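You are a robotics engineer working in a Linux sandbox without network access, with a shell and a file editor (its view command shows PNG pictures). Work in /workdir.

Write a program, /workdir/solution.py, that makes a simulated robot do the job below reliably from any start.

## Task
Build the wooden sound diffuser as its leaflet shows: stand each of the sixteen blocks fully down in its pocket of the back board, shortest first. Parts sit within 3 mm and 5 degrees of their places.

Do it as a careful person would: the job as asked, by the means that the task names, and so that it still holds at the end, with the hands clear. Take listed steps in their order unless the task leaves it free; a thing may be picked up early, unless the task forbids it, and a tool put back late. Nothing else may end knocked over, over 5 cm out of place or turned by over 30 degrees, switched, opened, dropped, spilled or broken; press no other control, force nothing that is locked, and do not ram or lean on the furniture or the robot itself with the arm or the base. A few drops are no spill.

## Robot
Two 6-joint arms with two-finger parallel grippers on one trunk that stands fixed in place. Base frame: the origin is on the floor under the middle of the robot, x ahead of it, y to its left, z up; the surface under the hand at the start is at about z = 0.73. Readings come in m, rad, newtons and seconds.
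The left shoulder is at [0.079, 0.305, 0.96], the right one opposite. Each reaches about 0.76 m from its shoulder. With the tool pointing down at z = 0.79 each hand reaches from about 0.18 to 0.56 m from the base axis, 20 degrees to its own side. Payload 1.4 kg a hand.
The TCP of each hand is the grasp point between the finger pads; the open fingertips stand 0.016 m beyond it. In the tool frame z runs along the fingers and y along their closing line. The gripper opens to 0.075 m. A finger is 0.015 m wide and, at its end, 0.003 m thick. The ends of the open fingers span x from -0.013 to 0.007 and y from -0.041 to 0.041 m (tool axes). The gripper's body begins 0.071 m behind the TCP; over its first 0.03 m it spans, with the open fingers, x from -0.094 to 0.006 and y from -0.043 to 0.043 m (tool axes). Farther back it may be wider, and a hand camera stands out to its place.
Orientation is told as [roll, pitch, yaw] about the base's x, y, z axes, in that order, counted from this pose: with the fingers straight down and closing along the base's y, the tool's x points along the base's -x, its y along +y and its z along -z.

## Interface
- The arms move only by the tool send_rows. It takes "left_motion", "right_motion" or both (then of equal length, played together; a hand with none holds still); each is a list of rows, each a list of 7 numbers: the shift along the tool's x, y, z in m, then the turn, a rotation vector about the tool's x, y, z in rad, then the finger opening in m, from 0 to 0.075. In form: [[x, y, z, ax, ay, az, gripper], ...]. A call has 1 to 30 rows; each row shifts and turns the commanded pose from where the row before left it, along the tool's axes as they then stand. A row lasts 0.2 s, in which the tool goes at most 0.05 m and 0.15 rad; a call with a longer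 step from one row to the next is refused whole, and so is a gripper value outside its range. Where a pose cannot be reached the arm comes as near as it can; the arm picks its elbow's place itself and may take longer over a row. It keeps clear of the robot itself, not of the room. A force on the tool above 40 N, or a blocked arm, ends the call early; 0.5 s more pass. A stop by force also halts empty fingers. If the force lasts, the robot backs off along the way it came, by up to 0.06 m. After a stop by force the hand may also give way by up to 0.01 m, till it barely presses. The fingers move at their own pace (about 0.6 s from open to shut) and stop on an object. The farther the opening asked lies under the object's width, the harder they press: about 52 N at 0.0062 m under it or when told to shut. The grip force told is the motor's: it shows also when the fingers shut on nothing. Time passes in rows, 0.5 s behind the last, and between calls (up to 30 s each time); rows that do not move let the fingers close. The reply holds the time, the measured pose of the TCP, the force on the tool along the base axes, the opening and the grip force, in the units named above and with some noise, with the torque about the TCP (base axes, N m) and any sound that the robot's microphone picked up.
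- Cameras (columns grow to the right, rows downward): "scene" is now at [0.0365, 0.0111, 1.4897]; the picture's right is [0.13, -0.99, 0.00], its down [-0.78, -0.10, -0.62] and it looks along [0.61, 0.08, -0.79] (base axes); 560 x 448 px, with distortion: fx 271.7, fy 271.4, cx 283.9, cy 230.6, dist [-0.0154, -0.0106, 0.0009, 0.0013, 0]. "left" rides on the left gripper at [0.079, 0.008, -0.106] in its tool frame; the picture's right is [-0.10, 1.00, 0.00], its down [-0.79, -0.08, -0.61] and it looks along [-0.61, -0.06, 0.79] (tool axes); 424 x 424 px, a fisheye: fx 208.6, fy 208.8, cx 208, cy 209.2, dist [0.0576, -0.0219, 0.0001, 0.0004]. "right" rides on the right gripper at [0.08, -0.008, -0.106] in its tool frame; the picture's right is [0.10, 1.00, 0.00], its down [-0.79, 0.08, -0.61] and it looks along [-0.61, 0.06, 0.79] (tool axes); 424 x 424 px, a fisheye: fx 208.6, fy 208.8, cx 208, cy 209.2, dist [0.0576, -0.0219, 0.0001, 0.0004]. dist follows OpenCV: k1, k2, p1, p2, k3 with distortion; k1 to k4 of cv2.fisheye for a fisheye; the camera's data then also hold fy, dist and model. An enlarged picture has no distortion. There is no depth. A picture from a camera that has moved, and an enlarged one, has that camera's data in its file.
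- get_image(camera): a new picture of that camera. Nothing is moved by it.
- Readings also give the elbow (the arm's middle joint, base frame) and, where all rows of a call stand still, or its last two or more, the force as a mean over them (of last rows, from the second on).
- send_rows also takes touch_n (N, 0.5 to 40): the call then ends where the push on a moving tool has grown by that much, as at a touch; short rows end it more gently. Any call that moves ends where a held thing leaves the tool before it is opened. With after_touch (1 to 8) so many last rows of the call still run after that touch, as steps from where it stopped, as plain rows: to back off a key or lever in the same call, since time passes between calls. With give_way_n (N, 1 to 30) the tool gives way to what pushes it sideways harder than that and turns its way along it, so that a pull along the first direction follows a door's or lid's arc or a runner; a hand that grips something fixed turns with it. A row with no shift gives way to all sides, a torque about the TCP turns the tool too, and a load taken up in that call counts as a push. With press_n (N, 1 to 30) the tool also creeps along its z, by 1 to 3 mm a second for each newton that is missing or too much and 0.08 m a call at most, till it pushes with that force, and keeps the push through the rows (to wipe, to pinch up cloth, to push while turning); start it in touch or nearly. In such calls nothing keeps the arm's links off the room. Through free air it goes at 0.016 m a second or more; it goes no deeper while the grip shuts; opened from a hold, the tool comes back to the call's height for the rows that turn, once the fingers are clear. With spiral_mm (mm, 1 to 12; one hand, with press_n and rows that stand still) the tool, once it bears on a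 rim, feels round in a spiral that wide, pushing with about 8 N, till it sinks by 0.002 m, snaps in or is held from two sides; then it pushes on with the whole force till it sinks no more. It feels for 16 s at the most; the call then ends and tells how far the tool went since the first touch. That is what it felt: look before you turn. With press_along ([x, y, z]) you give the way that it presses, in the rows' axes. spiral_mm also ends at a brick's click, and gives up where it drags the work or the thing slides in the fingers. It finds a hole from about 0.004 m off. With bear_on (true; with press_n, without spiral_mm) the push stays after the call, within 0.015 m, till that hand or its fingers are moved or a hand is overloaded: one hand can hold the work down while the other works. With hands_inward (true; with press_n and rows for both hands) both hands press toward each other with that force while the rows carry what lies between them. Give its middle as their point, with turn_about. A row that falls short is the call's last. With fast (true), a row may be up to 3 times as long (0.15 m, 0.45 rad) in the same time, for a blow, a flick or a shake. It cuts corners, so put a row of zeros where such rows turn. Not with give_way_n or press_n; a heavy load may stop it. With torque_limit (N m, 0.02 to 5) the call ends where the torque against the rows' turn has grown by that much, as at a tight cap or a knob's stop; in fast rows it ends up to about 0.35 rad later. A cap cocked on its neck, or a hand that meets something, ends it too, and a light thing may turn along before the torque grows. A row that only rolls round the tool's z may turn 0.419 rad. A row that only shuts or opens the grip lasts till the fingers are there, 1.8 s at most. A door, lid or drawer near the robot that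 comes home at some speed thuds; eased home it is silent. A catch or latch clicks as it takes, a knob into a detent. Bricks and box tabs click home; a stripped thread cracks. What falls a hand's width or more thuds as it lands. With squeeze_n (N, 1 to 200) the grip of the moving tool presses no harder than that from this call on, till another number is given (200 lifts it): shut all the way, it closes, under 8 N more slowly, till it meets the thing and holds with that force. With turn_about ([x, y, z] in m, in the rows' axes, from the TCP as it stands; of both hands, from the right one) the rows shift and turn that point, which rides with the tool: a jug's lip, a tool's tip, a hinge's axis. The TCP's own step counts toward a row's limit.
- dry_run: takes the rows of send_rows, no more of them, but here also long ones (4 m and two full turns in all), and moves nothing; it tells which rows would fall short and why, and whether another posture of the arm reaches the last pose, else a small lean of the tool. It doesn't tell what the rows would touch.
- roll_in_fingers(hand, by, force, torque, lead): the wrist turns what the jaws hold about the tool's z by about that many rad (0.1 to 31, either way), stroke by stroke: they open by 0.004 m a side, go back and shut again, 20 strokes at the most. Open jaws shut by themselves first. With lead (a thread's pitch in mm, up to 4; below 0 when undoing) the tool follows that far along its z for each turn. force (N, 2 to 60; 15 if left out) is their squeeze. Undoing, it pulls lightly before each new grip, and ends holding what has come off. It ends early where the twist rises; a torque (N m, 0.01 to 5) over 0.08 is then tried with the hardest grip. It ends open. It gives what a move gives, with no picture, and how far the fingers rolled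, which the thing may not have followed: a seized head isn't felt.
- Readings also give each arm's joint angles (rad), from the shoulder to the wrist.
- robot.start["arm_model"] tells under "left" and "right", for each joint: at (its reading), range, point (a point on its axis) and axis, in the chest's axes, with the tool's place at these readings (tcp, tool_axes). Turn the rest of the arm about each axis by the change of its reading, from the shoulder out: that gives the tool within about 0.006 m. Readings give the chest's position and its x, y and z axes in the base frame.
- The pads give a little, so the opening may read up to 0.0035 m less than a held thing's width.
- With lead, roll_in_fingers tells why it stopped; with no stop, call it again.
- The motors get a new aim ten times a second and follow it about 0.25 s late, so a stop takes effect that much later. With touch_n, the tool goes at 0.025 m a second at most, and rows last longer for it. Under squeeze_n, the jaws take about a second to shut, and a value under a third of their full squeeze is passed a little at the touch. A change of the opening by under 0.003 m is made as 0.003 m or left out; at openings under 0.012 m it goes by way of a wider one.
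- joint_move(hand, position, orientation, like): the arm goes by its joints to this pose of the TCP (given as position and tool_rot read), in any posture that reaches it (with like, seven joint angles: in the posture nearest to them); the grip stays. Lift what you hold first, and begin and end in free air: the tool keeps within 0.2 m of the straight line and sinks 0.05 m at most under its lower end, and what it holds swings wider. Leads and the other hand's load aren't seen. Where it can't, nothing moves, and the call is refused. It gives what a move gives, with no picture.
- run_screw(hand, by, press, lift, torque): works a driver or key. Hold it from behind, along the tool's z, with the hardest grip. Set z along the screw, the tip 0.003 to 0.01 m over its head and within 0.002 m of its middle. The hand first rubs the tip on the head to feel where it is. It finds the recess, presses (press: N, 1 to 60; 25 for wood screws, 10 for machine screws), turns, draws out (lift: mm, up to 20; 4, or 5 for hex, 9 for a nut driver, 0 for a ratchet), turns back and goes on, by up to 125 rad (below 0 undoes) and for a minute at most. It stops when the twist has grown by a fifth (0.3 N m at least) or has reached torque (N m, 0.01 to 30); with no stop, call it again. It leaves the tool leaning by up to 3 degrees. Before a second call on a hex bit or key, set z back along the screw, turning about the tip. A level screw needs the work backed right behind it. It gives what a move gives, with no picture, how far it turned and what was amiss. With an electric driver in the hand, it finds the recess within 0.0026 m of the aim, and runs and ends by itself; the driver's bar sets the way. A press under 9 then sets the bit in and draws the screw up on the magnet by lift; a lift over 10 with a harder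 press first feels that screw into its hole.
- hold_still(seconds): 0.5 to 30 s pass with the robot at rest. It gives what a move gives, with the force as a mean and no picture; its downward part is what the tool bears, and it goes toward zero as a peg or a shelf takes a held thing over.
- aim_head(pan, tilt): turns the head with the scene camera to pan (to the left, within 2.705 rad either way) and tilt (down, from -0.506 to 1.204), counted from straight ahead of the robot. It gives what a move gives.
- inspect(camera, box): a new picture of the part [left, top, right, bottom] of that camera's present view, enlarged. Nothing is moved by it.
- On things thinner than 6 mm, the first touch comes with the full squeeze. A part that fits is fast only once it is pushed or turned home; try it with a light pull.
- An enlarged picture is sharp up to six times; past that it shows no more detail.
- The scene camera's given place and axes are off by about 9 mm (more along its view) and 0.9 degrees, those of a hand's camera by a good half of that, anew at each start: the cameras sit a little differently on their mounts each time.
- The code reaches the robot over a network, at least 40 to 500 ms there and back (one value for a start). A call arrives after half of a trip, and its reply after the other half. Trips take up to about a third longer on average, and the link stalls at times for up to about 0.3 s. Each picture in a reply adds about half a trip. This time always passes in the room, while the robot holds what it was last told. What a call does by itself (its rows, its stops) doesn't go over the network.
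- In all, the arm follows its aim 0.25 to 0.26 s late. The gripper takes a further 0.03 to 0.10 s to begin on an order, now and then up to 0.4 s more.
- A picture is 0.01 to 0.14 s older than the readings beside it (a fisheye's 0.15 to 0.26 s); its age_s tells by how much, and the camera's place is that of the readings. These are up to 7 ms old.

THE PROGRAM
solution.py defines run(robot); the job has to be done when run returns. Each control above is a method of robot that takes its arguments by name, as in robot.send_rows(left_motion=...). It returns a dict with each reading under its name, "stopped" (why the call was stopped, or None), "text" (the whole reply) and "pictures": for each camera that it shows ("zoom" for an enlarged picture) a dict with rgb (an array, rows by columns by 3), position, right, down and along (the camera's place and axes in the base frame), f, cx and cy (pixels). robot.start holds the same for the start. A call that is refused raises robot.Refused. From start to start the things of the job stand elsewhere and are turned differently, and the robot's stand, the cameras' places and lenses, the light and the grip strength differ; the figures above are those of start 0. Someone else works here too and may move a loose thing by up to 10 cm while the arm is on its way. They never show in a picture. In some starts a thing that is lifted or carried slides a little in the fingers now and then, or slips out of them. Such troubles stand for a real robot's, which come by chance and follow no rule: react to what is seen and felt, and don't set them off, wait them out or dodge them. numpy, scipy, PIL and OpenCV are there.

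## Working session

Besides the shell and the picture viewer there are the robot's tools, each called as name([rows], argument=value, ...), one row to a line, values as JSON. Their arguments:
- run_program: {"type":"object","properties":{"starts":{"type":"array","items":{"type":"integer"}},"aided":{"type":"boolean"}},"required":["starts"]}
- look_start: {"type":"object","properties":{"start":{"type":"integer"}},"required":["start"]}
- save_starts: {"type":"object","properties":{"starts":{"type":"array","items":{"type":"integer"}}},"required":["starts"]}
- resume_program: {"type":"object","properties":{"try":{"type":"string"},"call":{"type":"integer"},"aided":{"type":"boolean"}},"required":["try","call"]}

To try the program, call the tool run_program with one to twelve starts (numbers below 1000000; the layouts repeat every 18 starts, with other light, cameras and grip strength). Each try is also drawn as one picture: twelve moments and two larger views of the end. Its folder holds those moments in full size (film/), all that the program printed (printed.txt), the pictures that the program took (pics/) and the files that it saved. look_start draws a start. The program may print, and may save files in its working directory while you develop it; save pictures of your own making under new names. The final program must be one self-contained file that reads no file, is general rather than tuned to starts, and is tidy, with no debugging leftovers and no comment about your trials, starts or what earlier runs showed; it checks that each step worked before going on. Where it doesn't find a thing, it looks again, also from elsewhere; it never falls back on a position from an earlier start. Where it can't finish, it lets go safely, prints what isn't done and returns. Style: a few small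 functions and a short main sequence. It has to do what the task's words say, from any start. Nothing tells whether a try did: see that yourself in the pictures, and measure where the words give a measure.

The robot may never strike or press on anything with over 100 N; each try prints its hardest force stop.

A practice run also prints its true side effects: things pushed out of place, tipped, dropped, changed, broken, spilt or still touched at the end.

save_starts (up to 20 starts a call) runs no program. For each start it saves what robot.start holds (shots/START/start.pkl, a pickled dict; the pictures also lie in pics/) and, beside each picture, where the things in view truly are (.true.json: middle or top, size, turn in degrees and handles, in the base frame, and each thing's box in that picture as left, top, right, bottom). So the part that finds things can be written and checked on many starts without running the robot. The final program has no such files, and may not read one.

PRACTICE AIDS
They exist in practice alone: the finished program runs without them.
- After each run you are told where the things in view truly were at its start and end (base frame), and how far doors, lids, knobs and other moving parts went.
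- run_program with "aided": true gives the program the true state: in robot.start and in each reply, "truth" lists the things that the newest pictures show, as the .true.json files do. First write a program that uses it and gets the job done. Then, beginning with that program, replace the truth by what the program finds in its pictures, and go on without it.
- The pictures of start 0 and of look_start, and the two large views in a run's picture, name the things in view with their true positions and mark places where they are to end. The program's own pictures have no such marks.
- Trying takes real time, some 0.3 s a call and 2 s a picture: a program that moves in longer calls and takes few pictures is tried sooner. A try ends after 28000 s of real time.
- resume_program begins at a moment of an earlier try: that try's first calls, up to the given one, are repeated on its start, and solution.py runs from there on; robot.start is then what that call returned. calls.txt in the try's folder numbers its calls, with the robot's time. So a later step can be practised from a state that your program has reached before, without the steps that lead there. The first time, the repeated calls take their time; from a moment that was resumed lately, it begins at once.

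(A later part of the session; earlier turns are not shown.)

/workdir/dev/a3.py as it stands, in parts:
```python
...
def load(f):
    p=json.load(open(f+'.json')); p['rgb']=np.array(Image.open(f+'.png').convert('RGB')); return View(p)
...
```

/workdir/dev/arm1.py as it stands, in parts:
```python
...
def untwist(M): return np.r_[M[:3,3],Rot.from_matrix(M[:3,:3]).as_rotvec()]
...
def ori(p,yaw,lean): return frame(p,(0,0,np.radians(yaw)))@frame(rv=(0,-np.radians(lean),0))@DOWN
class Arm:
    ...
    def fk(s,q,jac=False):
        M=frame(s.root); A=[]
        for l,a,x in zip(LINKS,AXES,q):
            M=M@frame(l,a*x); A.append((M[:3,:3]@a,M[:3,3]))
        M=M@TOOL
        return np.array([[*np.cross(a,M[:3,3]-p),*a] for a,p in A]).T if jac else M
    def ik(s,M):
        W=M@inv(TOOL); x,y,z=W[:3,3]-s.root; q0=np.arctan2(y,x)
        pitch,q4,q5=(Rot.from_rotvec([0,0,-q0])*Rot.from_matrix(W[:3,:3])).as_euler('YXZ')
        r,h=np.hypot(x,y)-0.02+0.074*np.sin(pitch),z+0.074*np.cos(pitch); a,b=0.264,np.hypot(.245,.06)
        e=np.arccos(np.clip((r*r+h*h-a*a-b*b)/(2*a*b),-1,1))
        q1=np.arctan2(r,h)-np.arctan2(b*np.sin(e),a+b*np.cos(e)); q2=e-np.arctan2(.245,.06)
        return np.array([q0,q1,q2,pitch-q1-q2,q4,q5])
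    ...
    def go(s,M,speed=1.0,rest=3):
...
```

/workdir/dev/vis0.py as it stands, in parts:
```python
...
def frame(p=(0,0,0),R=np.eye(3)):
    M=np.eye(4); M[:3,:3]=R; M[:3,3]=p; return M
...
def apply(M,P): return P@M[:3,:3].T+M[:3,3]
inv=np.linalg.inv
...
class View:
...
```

run_program(starts=[0], aided=true)

```text
start 0: the program ran to its end; ended at 69 s after 42 calls; force stops 0; side effects: none; picture: runs/006_start0/film.png
truly, at the start (base frame, m): pale diffuser block middle [0.551, -0.213, 0.745], turned 97.0 degrees; pale diffuser block middle [0.586, -0.146, 0.745], turned -133.0 degrees; pale diffuser block middle [0.306, 0.13, 0.745], turned -100.0 degrees; pale diffuser block middle [0.592, -0.324, 0.745], turned 144.0 degrees; orange diffuser block middle [0.592, 0.196, 0.755], turned 45.0 degrees; orange diffuser block middle [0.454, -0.336, 0.755], turned 69.0 degrees; orange diffuser block middle [0.293, -0.2, 0.755], turned 63.0 degrees; orange diffuser block middle [0.327, 0.224, 0.755], turned -82.0 degrees; teal diffuser block middle [0.488, 0.133, 0.765], turned -56.0 degrees; teal diffuser block middle [0.46, -0.266, 0.765], turned -25.0 degrees; teal diffuser block middle [0.319, -0.296, 0.765], turned 146.0 degrees; teal diffuser block middle [0.494, 0.214, 0.765], turned 100.0 degrees; dark diffuser block middle [0.376, -0.213, 0.775], turned -95.0 degrees; dark diffuser block middle [0.562, 0.122, 0.775], turned -144.0 degrees; dark diffuser block middle [0.378, 0.118, 0.775], turned 22.0 degrees; dark diffuser block middle [0.574, 0.005, 0.775], turned -111.0 degrees
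truly, at the end (base frame, m): pale diffuser block middle [0.549, -0.215, 0.745], turned 95.0 degrees; pale diffuser block middle [0.586, -0.146, 0.745], turned -133.0 degrees; pale diffuser block middle [0.306, 0.13, 0.745], turned -100.0 degrees; pale diffuser block middle [0.592, -0.324, 0.745], turned 144.0 degrees; orange diffuser block middle [0.592, 0.196, 0.755], turned 45.0 degrees; orange diffuser block middle [0.454, -0.336, 0.755], turned 69.0 degrees; orange diffuser block middle [0.294, -0.2, 0.755], turned 62.0 degrees; orange diffuser block middle [0.327, 0.224, 0.755], turned -82.0 degrees; teal diffuser block middle [0.488, 0.133, 0.765], turned -56.0 degrees; teal diffuser block middle [0.46, -0.266, 0.765], turned -25.0 degrees; teal diffuser block middle [0.319, -0.296, 0.765], turned 146.0 degrees; teal diffuser block middle [0.494, 0.214, 0.765], turned 100.0 degrees; dark diffuser block middle [0.375, -0.213, 0.775], turned -97.0 degrees; dark diffuser block middle [0.562, 0.122, 0.775], turned -144.0 degrees; dark diffuser block middle [0.378, 0.118, 0.775], turned 22.0 degrees; dark diffuser block middle [0.574, 0.005, 0.775], turned -111.0 degrees
.6 err [-0.6  1.1  0.6  0.4  0.2  0.1] qerr [-0.2  0.  -2.2  2.7  7.9  0.2] lag [  8.2 -15.   16.2 -12.7 -12.9 -11.2]
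13.6 err [-1.9  3.4  1.9  0.4 -0.2  0.4] qerr [ 7.4 -8.   6.3 -5.3  3.8 -0.4] lag [  0.6  23.  -20.3  -4.7   5.2 -10.6]
18.3 err [-3.6 -0.9 -0.9 -0.7  1.  -2. ] qerr [  0.3  10.5  -4.4  14.8  -2.5 -35. ] lag [ -8.3 -25.5  18.4 -20.8  -6.5  46. ]
20.5 err [-3.2 -1.8 -2.9 -0.4  0.6  0.2] qerr [ 0.5  6.5  8.2 -1.7 -0.5  2.9] lag [-8.8 12.5  9.8 -8.3  5.7 12.1]
23.4 err [-3.7 -1.7 13.1 -0.5  0.8 -0.6] qerr [ -0.2 -36.3 -14.5  67.4  -0.4 -10.4] lag [ -8.6  51.3  28.5 -75.7   6.   -0.2]
0.0393 51.5
27.3 err [ 2.   0.2  1.   0.1 -0.4 -0.2] qerr [-2.  -1.4 -4.  -0.8 -1.9 -1.5] lag [ -6.6 -17.6 -14.   10.8   7.9  13.7]
0.0396 52.5
30.2 err [-4.7 -2.   0.7 -0.4  0.7  0.4] qerr [ 3.2 -6.   8.6 11.3 -1.1  4.2] lag [  0.8  25.    9.4 -23.6   9.    9.5]
33.1 err [ 5.4  2.6 -1.6  0.7 -1.3  0. ] qerr [ -1.2   0.6   2.5 -28.3   0.3   1.5] lag [  2.  -18.2 -16.5  39.1   8.7  -8.1]
36.7 err [-1.5  0.2 -3.7 -0.4  0.8  1.4] qerr [ 2.5 12.  -0.2  1.6  4.3 22.7] lag [ -9.1  11.  -16.3 -17.9 -10.8 -30.8]
38.6 err [-0.8 -0.9 -3.3 -0.2  0.2 -0.3] qerr [-0.5  6.1  6.6 -7.9 -4.1 -4.6] lag [ -8.7  12.9   7.4 -10.   -6.4  -7.5]
41.6 err [ 0.1  0.7 -0.6 -0.1  0.1  0.2] qerr [ 2.4  4.1 -3.1  1.4 -0.6  1.4] lag [ -0.4  10.9  13.1 -15.3   9.3   8.2]
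0.0393 51.4
45.4 err [-0.4 -0.7  0.4 -0.1  0.2 -0. ] qerr [-1.4 -0.  -2.3  5.7 -0.3  1.2] lag [ -7.3 -18.2 -13.9   9.    9.6  -9.3]
0.0393 52.1
48.3 err [-0.4  0.5 -0.3  0.   0.1 -0.1] qerr [ 1.7  0.7  0.3  0.4 -0.7 -3.4] lag [ -2.2  10.3  12.8 -15.7  10.4  -5.8]
51.3 err [ 7.2  1.4  0.7  0.5 -1.9 -0. ] qerr [ -1.5  -2.2   5.6 -37.4  -0.8   1.4] lag [ -0.7 -16.  -19.5  48.2  -5.7  -7.2]
53.5 err [ 0.8 -0.2  4.   0.2 -0.7 -1.2] qerr [  1.1 -10.4   4.6  -6.  -10.5 -19.6] lag [ -8.3  20.7 -22.6  -9.7  20.8  27.9]
55.9 err [ 0.  -0.2  0.8  0.2  0.1  0.2] qerr [-2.4 -1.5 -1.1  2.9  7.2  3.7] lag [ -5.9  15.7  13.9 -14.6   7.2   8.5]
58.9 err [ 0.7  0.2  2.3 -0.1 -0.3 -0.1] qerr [ 1.  -5.7  2.1 -1.7 -2.9 -0.9] lag [ -1.7  21.5  11.8 -12.9  -2.8  -6.3]
0.0396 52.2
62.1 err [ 0.4 -1.2 -2.4 -0.1  0.1 -0. ] qerr [-2.4  6.2 -1.  -3.6  0.2  1.9] lag [ -3.5 -22.2 -20.9  18.4  10.2   6.6]
0.0396 51.6
65.1 err [-1.  -0.7  1.8 -0.1  0.4  0. ] qerr [-1.  -3.9 -3.7 14.2  0.2  1.4] lag [ -0.8  23.7  15.5 -27.2  -3.   -7.7]
68.5 err [ 5.3  0.8  0.7  0.2 -1.4  0.1] qerr [ -0.    0.1   5.3 -29.9  -0.3   2.3] lag [ -0.7 -20.1 -26.2  48.3  -2.8 -10. ]
```

```bash
cd /workdir; python3 -c "
import pickle,numpy as np,cv2
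L=pickle.load(open('runs/006_start0/log.pkl','rb'))
g=lambda i:(255*(L[i][-1]['rgb']/255.)**0.6).astype(np.uint8)
print([(l[0],l[-1]['f']) for l in L])
cv2.imwrite('dev/z.png',np.vstack([np.hstack([g(i) for i in r]) for r in [(0,2,4,5),(6,7,8,11),(9,12,13,14)]])[...,::-1])"
```

```text
[('f', 431.8), ('b', 185.6), ('f', 431.8), ('b', 185.6), ('t', 1171.2), ('t', 1187.0), ('pre', 370.0), ('at', 370.0), ('held', 586.0), ('pre', 370.0), ('at', 370.0), ('held', 586.0), ('pre', 370.0), ('at', 370.0), ('held', 586.0)]
```

View /workdir/dev/z.png

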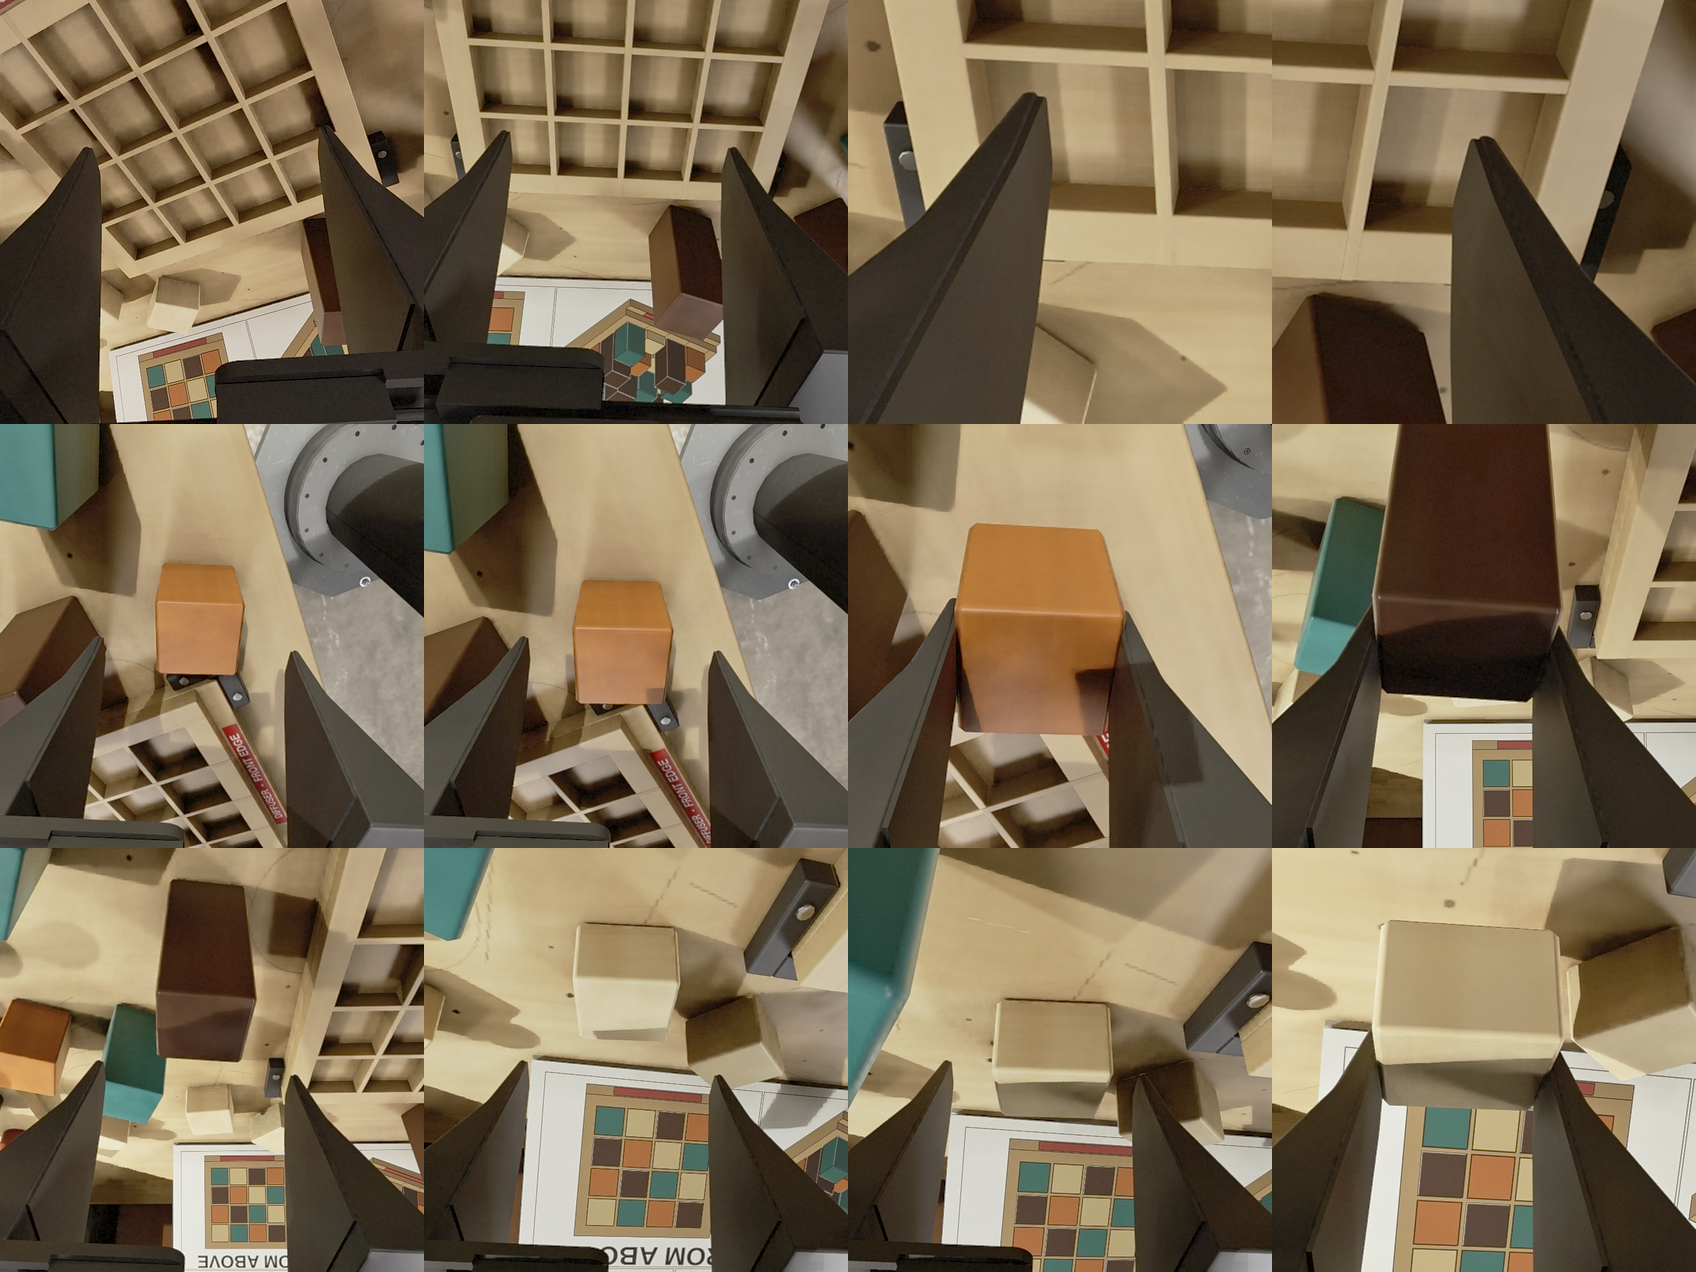

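```bash
cd /workdir; cat > dev/a8.py <<'EOF'
import sys,json,pickle; sys.path.insert(0,'dev')
from vis0 import *
from scipy.optimize import least_squares
L=pickle.load(open('runs/006_start0/log.pkl','rb'))
def contour(v):
    m=(v.rgb.mean(2)<0.42*np.percentile(v.rgb.mean(2),70)).astype(np.uint8); return m
# inner front tip corners picked in the two 6x pictures
ims=[]
for i in (4,5):
    v=View(L[i][-1]); ims.append(cv2.resize((255*(v.raw/255.)**0.6).astype(np.uint8)[60:200,130:270],None,fx=5,fy=5,interpolation=cv2.INTER_CUBIC))
cv2.imwrite('dev/z.png',np.hstack(ims)[...,::-1])
mount=inv(L[4][2])@View(L[4][-1]).pose
px={4:(198.0,96.5),5:(199.5,139.5)}
def res(t):
    o=[]
    for i,s in((4,-1),(5,1)):
        v=View(L[i][-1]); o+=list(v.px(apply(inv(frame(t)@mount),np.array([0.006,s*0.0375,0.0155])))-px[i])
    return o
r=least_squares(res,[0,0,0],x_scale=1e-3); print(r.x,r.fun); M=frame(r.x)@mount
for i,s in((4,-1),(5,1)):
    v=View(L[i][-1]); g=v.rgb.mean(2)
    for row in range(int(px[i][1])+2,420,22):
        p=g[row]; x0=int(px[i][0]+s*(5+(row-px[i][1])*0.3)); out=[]
        for d,ax,val in((-s,1,s*0.0375),(s,0,0.007)):
            x=x0
            while 3<x<420 and p[x]<p[x0]+14: x+=d
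            th=(p[x0]+p[x+2*d])/2
            while 3<x<420 and p[x]<th: x+=d
            xx=x-d*(p[x]-th)/(p[x]-p[x-d]+1e-9)
            ray=M[:3,:3]@np.r_[(np.array([xx,row])-v.c)/v.f,1]; out.append((M[:3,3]+ray*(val-M[ax,3])/ray[ax])*1e3)
        print(s,row,np.round(out[0],1),np.round(out[1],1))
EOF
python3 dev/a8.py
```

```text
[ 0.0052  0.0035 -0.0036] [ 0.2031 -2.4294 -0.2066  2.4719]
-1 98 [  5.7 -37.5  15. ] [  7.  -40.   12.5]
-1 120 [  7.8 -37.5   6.6] [  7.  -40.9   7.3]
-1 142 [ -1.2 -37.5  15.6] [  7.  -41.9   2.4]
-1 164 [ -4.6 -37.5  15.6] [  7.  -42.7  -2.2]
-1 186 [-45.  -37.5  67.5] [  7.  -43.4  -6.5]
-1 208 [ -8.9 -37.5  11.8] [  7.  -44.1 -10.6]
-1 230 [-10.9 -37.5   9.7] [  7.  -45.3 -14.6]
-1 252 [-13.  -37.5   7.7] [  7.  -46.8 -18.4]
-1 274 [-15.  -37.5   5.7] [  7.  -48.4 -22.1]
-1 296 [-17.  -37.5   3.6] [  7.  -49.5 -25.5]
-1 318 [-18.8 -37.5   1.4] [  7.  -46.5 -28.4]
-1 340 [-20.4 -37.5  -1. ] [  7.  -44.3 -31.2]
-1 362 [-22.  -37.5  -3.3] [  7.  -44.8 -34.1]
-1 384 [-23.5 -37.5  -5.7] [  7.  -30.2 -35.5]
-1 406 [-25.  -37.5  -8.1] [  7.  -41.  -39.2]
1 141 [ 6.  37.5 15.7] [ 7.  40.2 14.6]
1 163 [ 6.9 37.5  9.4] [ 7.  41.1  9.8]
1 185 [ 6.8 37.5  4.9] [ 7.  41.9  5.3]
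1 207 [-38.8  37.5  62.2] [ 7.  42.8  1. ]
1 229 [-43.   37.5  61.2] [ 7.  43.5 -3.2]
1 251 [-8.3 37.5 11.2] [ 7.  44.3 -7.1]
1 273 [-10.3  37.5   9.1] [  7.   46.4 -10.7]
1 295 [-12.1  37.5   6.8] [  7.   46.4 -14.4]
1 317 [-13.9  37.5   4.5] [  7.   47.9 -17.7]
1 339 [-15.8  37.5   2.3] [  7.   49.2 -21. ]
1 361 [-17.4  37.5  -0. ] [  7.   48.5 -24.3]
1 383 [-18.9  37.5  -2.5] [  7.   51.9 -27.1]
1 405 [-20.3  37.5  -5. ] [  7.   49.6 -30.3]
```

View /workdir/dev/z.png

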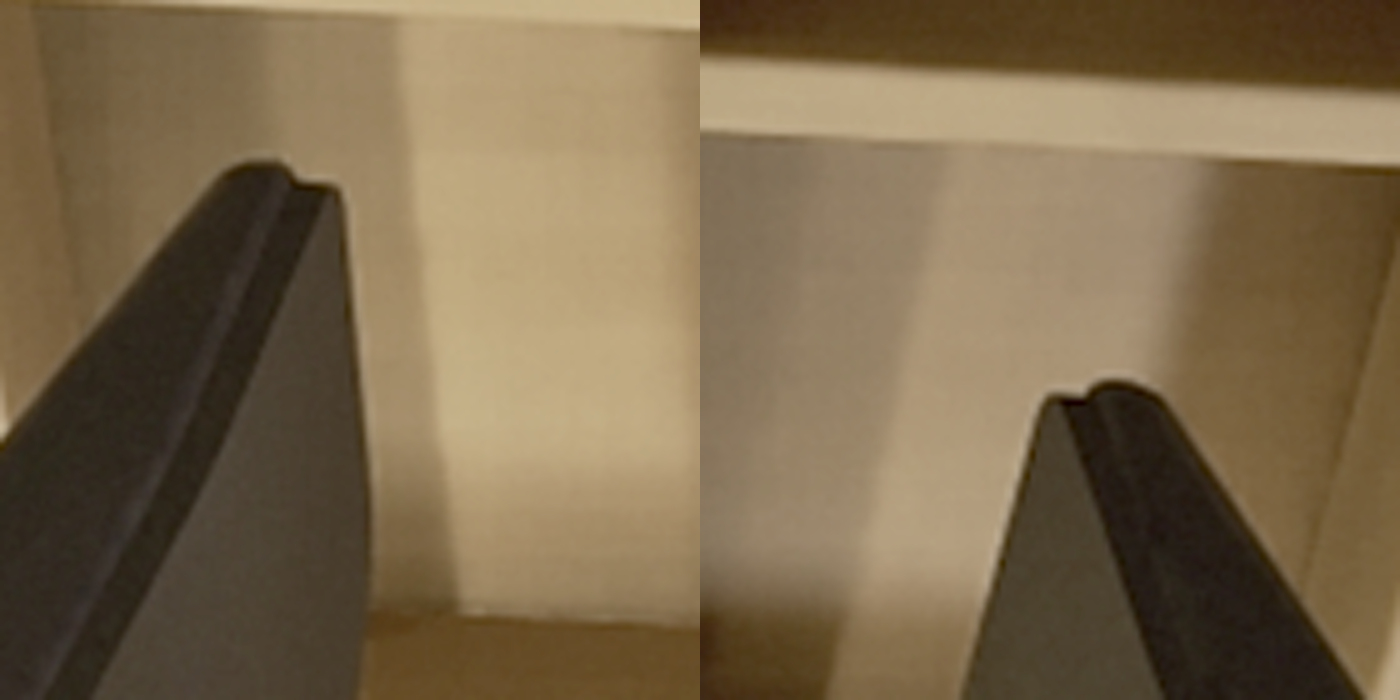

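```bash
cd /workdir
cat dev/arm1.py > solution.py; cat >> solution.py <<'EOF'
def proj(p,X):
    d=np.array(X)-p['position']; return p['cx']+p['f']*d@p['right']/(d@p['along']), p['cy']+p['f']*d@p['down']/(d@p['along'])
def run(robot):
    R=Arm(robot,'right'); L=Arm(robot,'left')
    L.go(ori([.27,.45,1.0],20,0),rest=0); R.go(ori([.25,-.52,1.0],-30,0),rest=0)
    robot.aim_head(pan=-0.1,tilt=1.0)
    p=robot.get_image(camera='scene')['pictures']['scene']
    for X,w in [([.45,-.07,.78],150),([.44,.1,.75],85),([.44,-.22,.75],85),([.72,-.05,.85],90)]:
        u,v=proj(p,X); robot.inspect(camera='scene',box=[int(u-w),int(v-w*.8),int(u+w),int(v+w*.8)])
    if robot.start['head pan, tilt'][0]<-0.3:
        with open('dry.txt','w') as f:
            for y in (-.05,-.2):
              for z in (.76,.82,.88):
                for yaw,lean in [(0,0),(0,20),(45,0),(90,0),(135,0),(-45,0),(90,20),(135,20)]:
                    A=ori([.33,y,z],yaw,lean); q0,q1=R.q,R.ik(A); Ms=[R.fk(q0+(q1-q0)*t) for t in (.25,.5,.75,1)]+[ori([x,y,z],yaw,lean) for x in np.arange(.27,.14,-.01)]
                    rows=[[*map(float,untwist(inv(a)@b)),.06] for a,b in zip([R.cmd]+Ms,Ms)]
                    print(y,z,yaw,lean,robot.dry_run(right_motion=rows)['text'],file=f)
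EOF
```

```text
(no output)
```

run_program(starts=[4,16,3,9], aided=true)

```text
start 4: the program ran to its end; ended at 13 s after 56 calls; force stops 0; side effects: none; picture: runs/007_start4/film.png
truly, at the start (base frame, m): pale diffuser block middle [0.344, -0.193, 0.745], turned -12.0 degrees; pale diffuser block middle [0.474, 0.177, 0.745], turned 137.0 degrees; pale diffuser block middle [0.315, 0.114, 0.745], turned -38.0 degrees; pale diffuser block middle [0.476, -0.212, 0.745], turned -31.0 degrees; orange diffuser block middle [0.383, 0.12, 0.755], turned -91.0 degrees; orange diffuser block middle [0.182, -0.228, 0.755], turned -156.0 degrees; orange diffuser block middle [0.185, -0.373, 0.755], turned 0.0 degrees; orange diffuser block middle [0.488, 0.011, 0.755], turned -90.0 degrees; teal diffuser block middle [0.477, -0.085, 0.765], turned 156.0 degrees; teal diffuser block middle [0.504, -0.301, 0.765], turned 82.0 degrees; teal diffuser block middle [0.253, -0.206, 0.765], turned -138.0 degrees; teal diffuser block middle [0.477, 0.094, 0.765], turned 132.0 degrees; dark diffuser block middle [0.248, -0.331, 0.775], turned 111.0 degrees; dark diffuser block middle [0.387, 0.185, 0.775], turned -88.0 degrees; dark diffuser block middle [0.234, 0.143, 0.775], turned -19.0 degrees; dark diffuser block middle [0.411, -0.264, 0.775], turned -179.0 degrees
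truly, at the end (base frame, m): pale diffuser block middle [0.344, -0.193, 0.745], turned -12.0 degrees; pale diffuser block middle [0.474, 0.177, 0.745], turned 137.0 degrees; pale diffuser block middle [0.315, 0.114, 0.745], turned -38.0 degrees; pale diffuser block middle [0.476, -0.212, 0.745], turned -31.0 degrees; orange diffuser block middle [0.383, 0.12, 0.755], turned -91.0 degrees; orange diffuser block middle [0.182, -0.228, 0.755], turned -156.0 degrees; orange diffuser block middle [0.185, -0.373, 0.755], turned 0.0 degrees; orange diffuser block middle [0.488, 0.011, 0.755], turned -90.0 degrees; teal diffuser block middle [0.477, -0.085, 0.765], turned 156.0 degrees; teal diffuser block middle [0.504, -0.301, 0.765], turned 82.0 degrees; teal diffuser block middle [0.253, -0.206, 0.765], turned -138.0 degrees; teal diffuser block middle [0.477, 0.094, 0.765], turned 132.0 degrees; dark diffuser block middle [0.248, -0.331, 0.775], turned 111.0 degrees; dark diffuser block middle [0.387, 0.185, 0.775], turned -88.0 degrees; dark diffuser block middle [0.234, 0.143, 0.775], turned -19.0 degrees; dark diffuser block middle [0.411, -0.264, 0.775], turned -179.0 degrees
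4.0 err [ 1.5  0.5 -0.5  0.2  0.3  0.8] qerr [-2.4  7.9 -6.4  0.3  5.5 16.3] lag [ 10.4 -22.9  20.4   9.7 -14.5 -27.3]
6.1 err [-2.3 -1.7  0.  -0.2  0.1  0.1] qerr [-6.4 -2.5  3.1 -1.8 -3.8  8. ] lag [ -1.6  17.5 -17.1  11.8  -5.2 -19. ]

start 16: the program ran to its end; ended at 6 s after 8 calls; force stops 0; side effects: none; picture: runs/007_start16/film.png
truly, at the start (base frame, m): pale diffuser block middle [0.455, -0.312, 0.745], turned -179.0 degrees; pale diffuser block middle [0.557, 0.12, 0.745], turned 87.0 degrees; pale diffuser block middle [0.507, 0.204, 0.745], turned -145.0 degrees; pale diffuser block middle [0.638, -0.133, 0.745], turned -63.0 degrees; orange diffuser block middle [0.347, 0.121, 0.755], turned 176.0 degrees; orange diffuser block middle [0.56, -0.252, 0.755], turned -89.0 degrees; orange diffuser block middle [0.376, -0.224, 0.755], turned -119.0 degrees; orange diffuser block middle [0.621, -0.035, 0.755], turned -114.0 degrees; teal diffuser block middle [0.623, 0.123, 0.765], turned 19.0 degrees; teal diffuser block middle [0.496, -0.215, 0.765], turned -13.0 degrees; teal diffuser block middle [0.38, -0.313, 0.765], turned -127.0 degrees; teal diffuser block middle [0.413, 0.204, 0.765], turned 159.0 degrees; dark diffuser block middle [0.577, -0.316, 0.775], turned -37.0 degrees; dark diffuser block middle [0.486, 0.129, 0.775], turned 144.0 degrees; dark diffuser block middle [0.41, 0.127, 0.775], turned -72.0 degrees; dark diffuser block middle [0.705, -0.325, 0.775], turned -23.0 degrees
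truly, at the end (base frame, m): pale diffuser block middle [0.455, -0.312, 0.745], turned -179.0 degrees; pale diffuser block middle [0.557, 0.12, 0.745], turned 87.0 degrees; pale diffuser block middle [0.507, 0.204, 0.745], turned -145.0 degrees; pale diffuser block middle [0.638, -0.133, 0.745], turned -63.0 degrees; orange diffuser block middle [0.347, 0.121, 0.755], turned 176.0 degrees; orange diffuser block middle [0.56, -0.252, 0.755], turned -89.0 degrees; orange diffuser block middle [0.376, -0.224, 0.755], turned -119.0 degrees; orange diffuser block middle [0.621, -0.035, 0.755], turned -114.0 degrees; teal diffuser block middle [0.623, 0.123, 0.765], turned 19.0 degrees; teal diffuser block middle [0.496, -0.215, 0.765], turned -13.0 degrees; teal diffuser block middle [0.38, -0.313, 0.765], turned -127.0 degrees; teal diffuser block middle [0.413, 0.204, 0.765], turned 159.0 degrees; dark diffuser block middle [0.577, -0.316, 0.775], turned -37.0 degrees; dark diffuser block middle [0.486, 0.129, 0.775], turned 144.0 degrees; dark diffuser block middle [0.41, 0.127, 0.775], turned -72.0 degrees; dark diffuser block middle [0.705, -0.325, 0.775], turned -23.0 degrees
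1.6 err [ 1.2  2.5 -1.7  0.5 -0.1 -0.2] qerr [  1.1   2.6   3.  -12.1   5.6  -5.1] lag [  6.9 -17.6 -17.   22.1 -14.6  -5.9]
4.1 err [ 0.8 -0.5 -1.3 -0.5 -0.1 -0.5] qerr [  2.2  -3.7   8.8 -12.8  -5.1 -10.6] lag [-10.2  18.7 -22.8  22.8  -3.9  21.6]

start 3: the program ran to its end; ended at 9 s after 8 calls; force stops 0; side effects: none; picture: runs/007_start3/film.png
truly, at the start (base frame, m): pale diffuser block middle [0.314, -0.106, 0.745], turned -77.0 degrees; pale diffuser block middle [0.477, 0.15, 0.745], turned -114.0 degrees; pale diffuser block middle [0.387, 0.221, 0.745], turned -116.0 degrees; pale diffuser block middle [0.48, -0.207, 0.745], turned 136.0 degrees; orange diffuser block middle [0.541, 0.267, 0.755], turned 25.0 degrees; orange diffuser block middle [0.622, -0.17, 0.755], turned -32.0 degrees; orange diffuser block middle [0.619, -0.28, 0.755], turned -120.0 degrees; orange diffuser block middle [0.627, 0.041, 0.755], turned -95.0 degrees; teal diffuser block middle [0.544, 0.2, 0.765], turned -96.0 degrees; teal diffuser block middle [0.367, 0.143, 0.765], turned -180.0 degrees; teal diffuser block middle [0.345, -0.219, 0.765], turned -73.0 degrees; teal diffuser block middle [0.632, 0.101, 0.765], turned -1.0 degrees; dark diffuser block middle [0.553, -0.166, 0.775], turned -19.0 degrees; dark diffuser block middle [0.477, 0.222, 0.775], turned -90.0 degrees; dark diffuser block middle [0.615, 0.224, 0.775], turned 66.0 degrees; dark diffuser block middle [0.634, -0.034, 0.775], turned -83.0 degrees
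truly, at the end (base frame, m): pale diffuser block middle [0.314, -0.106, 0.745], turned -77.0 degrees; pale diffuser block middle [0.477, 0.15, 0.745], turned -114.0 degrees; pale diffuser block middle [0.387, 0.221, 0.745], turned -116.0 degrees; pale diffuser block middle [0.48, -0.207, 0.745], turned 136.0 degrees; orange diffuser block middle [0.541, 0.267, 0.755], turned 25.0 degrees; orange diffuser block middle [0.622, -0.17, 0.755], turned -32.0 degrees; orange diffuser block middle [0.619, -0.28, 0.755], turned -120.0 degrees; orange diffuser block middle [0.627, 0.041, 0.755], turned -95.0 degrees; teal diffuser block middle [0.544, 0.2, 0.765], turned -96.0 degrees; teal diffuser block middle [0.367, 0.143, 0.765], turned -180.0 degrees; teal diffuser block middle [0.345, -0.219, 0.765], turned -73.0 degrees; teal diffuser block middle [0.632, 0.101, 0.765], turned -1.0 degrees; dark diffuser block middle [0.553, -0.166, 0.775], turned -19.0 degrees; dark diffuser block middle [0.477, 0.222, 0.775], turned -90.0 degrees; dark diffuser block middle [0.615, 0.224, 0.775], turned 66.0 degrees; dark diffuser block middle [0.634, -0.034, 0.775], turned -83.0 degrees
1.8 err [ 2.5  3.3  1.5  0.6 -0.4 -0.7] qerr [  0.3   5.4 -13.5  -2.3   4.6 -12.4] lag [  7.7 -20.4  27.5  12.3 -13.6  23.4]
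4.8 err [-1.1 -0.1 -2.3 -0.3  0.5 -0.3] qerr [  1.7  -1.2  11.5  -8.1 -10.   -7.1] lag [ -9.7 -13.8 -25.5  18.1   1.   18.1]

start 9: the program ran to its end; ended at 8 s after 8 calls; force stops 0; side effects: none; picture: runs/007_start9/film.png
truly, at the start (base frame, m): pale diffuser block middle [0.629, -0.182, 0.745], turned 57.0 degrees; pale diffuser block middle [0.425, 0.113, 0.745], turned -79.0 degrees; pale diffuser block middle [0.336, 0.185, 0.745], turned 86.0 degrees; pale diffuser block middle [0.638, -0.107, 0.745], turned 40.0 degrees; orange diffuser block middle [0.318, 0.121, 0.755], turned 52.0 degrees; orange diffuser block middle [0.481, -0.291, 0.755], turned 84.0 degrees; orange diffuser block middle [0.542, -0.217, 0.755], turned -128.0 degrees; orange diffuser block middle [0.614, -0.021, 0.755], turned 3.0 degrees; teal diffuser block middle [0.487, 0.112, 0.765], turned -99.0 degrees; teal diffuser block middle [0.399, -0.216, 0.765], turned -173.0 degrees; teal diffuser block middle [0.4, -0.287, 0.765], turned -49.0 degrees; teal diffuser block middle [0.618, 0.071, 0.765], turned -172.0 degrees; dark diffuser block middle [0.466, -0.204, 0.775], turned -102.0 degrees; dark diffuser block middle [0.535, 0.202, 0.775], turned 13.0 degrees; dark diffuser block middle [0.405, 0.193, 0.775], turned 100.0 degrees; dark diffuser block middle [0.612, -0.305, 0.775], turned 87.0 degrees
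truly, at the end (base frame, m): pale diffuser block middle [0.629, -0.182, 0.745], turned 57.0 degrees; pale diffuser block middle [0.425, 0.113, 0.745], turned -79.0 degrees; pale diffuser block middle [0.336, 0.185, 0.745], turned 86.0 degrees; pale diffuser block middle [0.638, -0.107, 0.745], turned 40.0 degrees; orange diffuser block middle [0.318, 0.121, 0.755], turned 52.0 degrees; orange diffuser block middle [0.481, -0.291, 0.755], turned 84.0 degrees; orange diffuser block middle [0.542, -0.217, 0.755], turned -128.0 degrees; orange diffuser block middle [0.614, -0.021, 0.755], turned 3.0 degrees; teal diffuser block middle [0.487, 0.112, 0.765], turned -99.0 degrees; teal diffuser block middle [0.399, -0.216, 0.765], turned -173.0 degrees; teal diffuser block middle [0.4, -0.287, 0.765], turned -49.0 degrees; teal diffuser block middle [0.618, 0.071, 0.765], turned -172.0 degrees; dark diffuser block middle [0.466, -0.204, 0.775], turned -102.0 degrees; dark diffuser block middle [0.535, 0.202, 0.775], turned 13.0 degrees; dark diffuser block middle [0.405, 0.193, 0.775], turned 100.0 degrees; dark diffuser block middle [0.612, -0.305, 0.775], turned 87.0 degrees
1.7 err [ 2.2  1.3 -2.2  0.4 -0.3 -0.3] qerr [ -2.9   1.8   5.6 -15.3   3.2  -2.2] lag [ 10.9 -16.8 -19.6  25.3 -12.2  13.2]
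4.5 err [-2.2  0.9  0.8 -0.5 -0.1 -0.8] qerr [ -2.4 -15.7  15.1  -8.   -4.8 -12. ] lag [ -5.6  30.7 -29.1  18.   -4.2  23. ]
```

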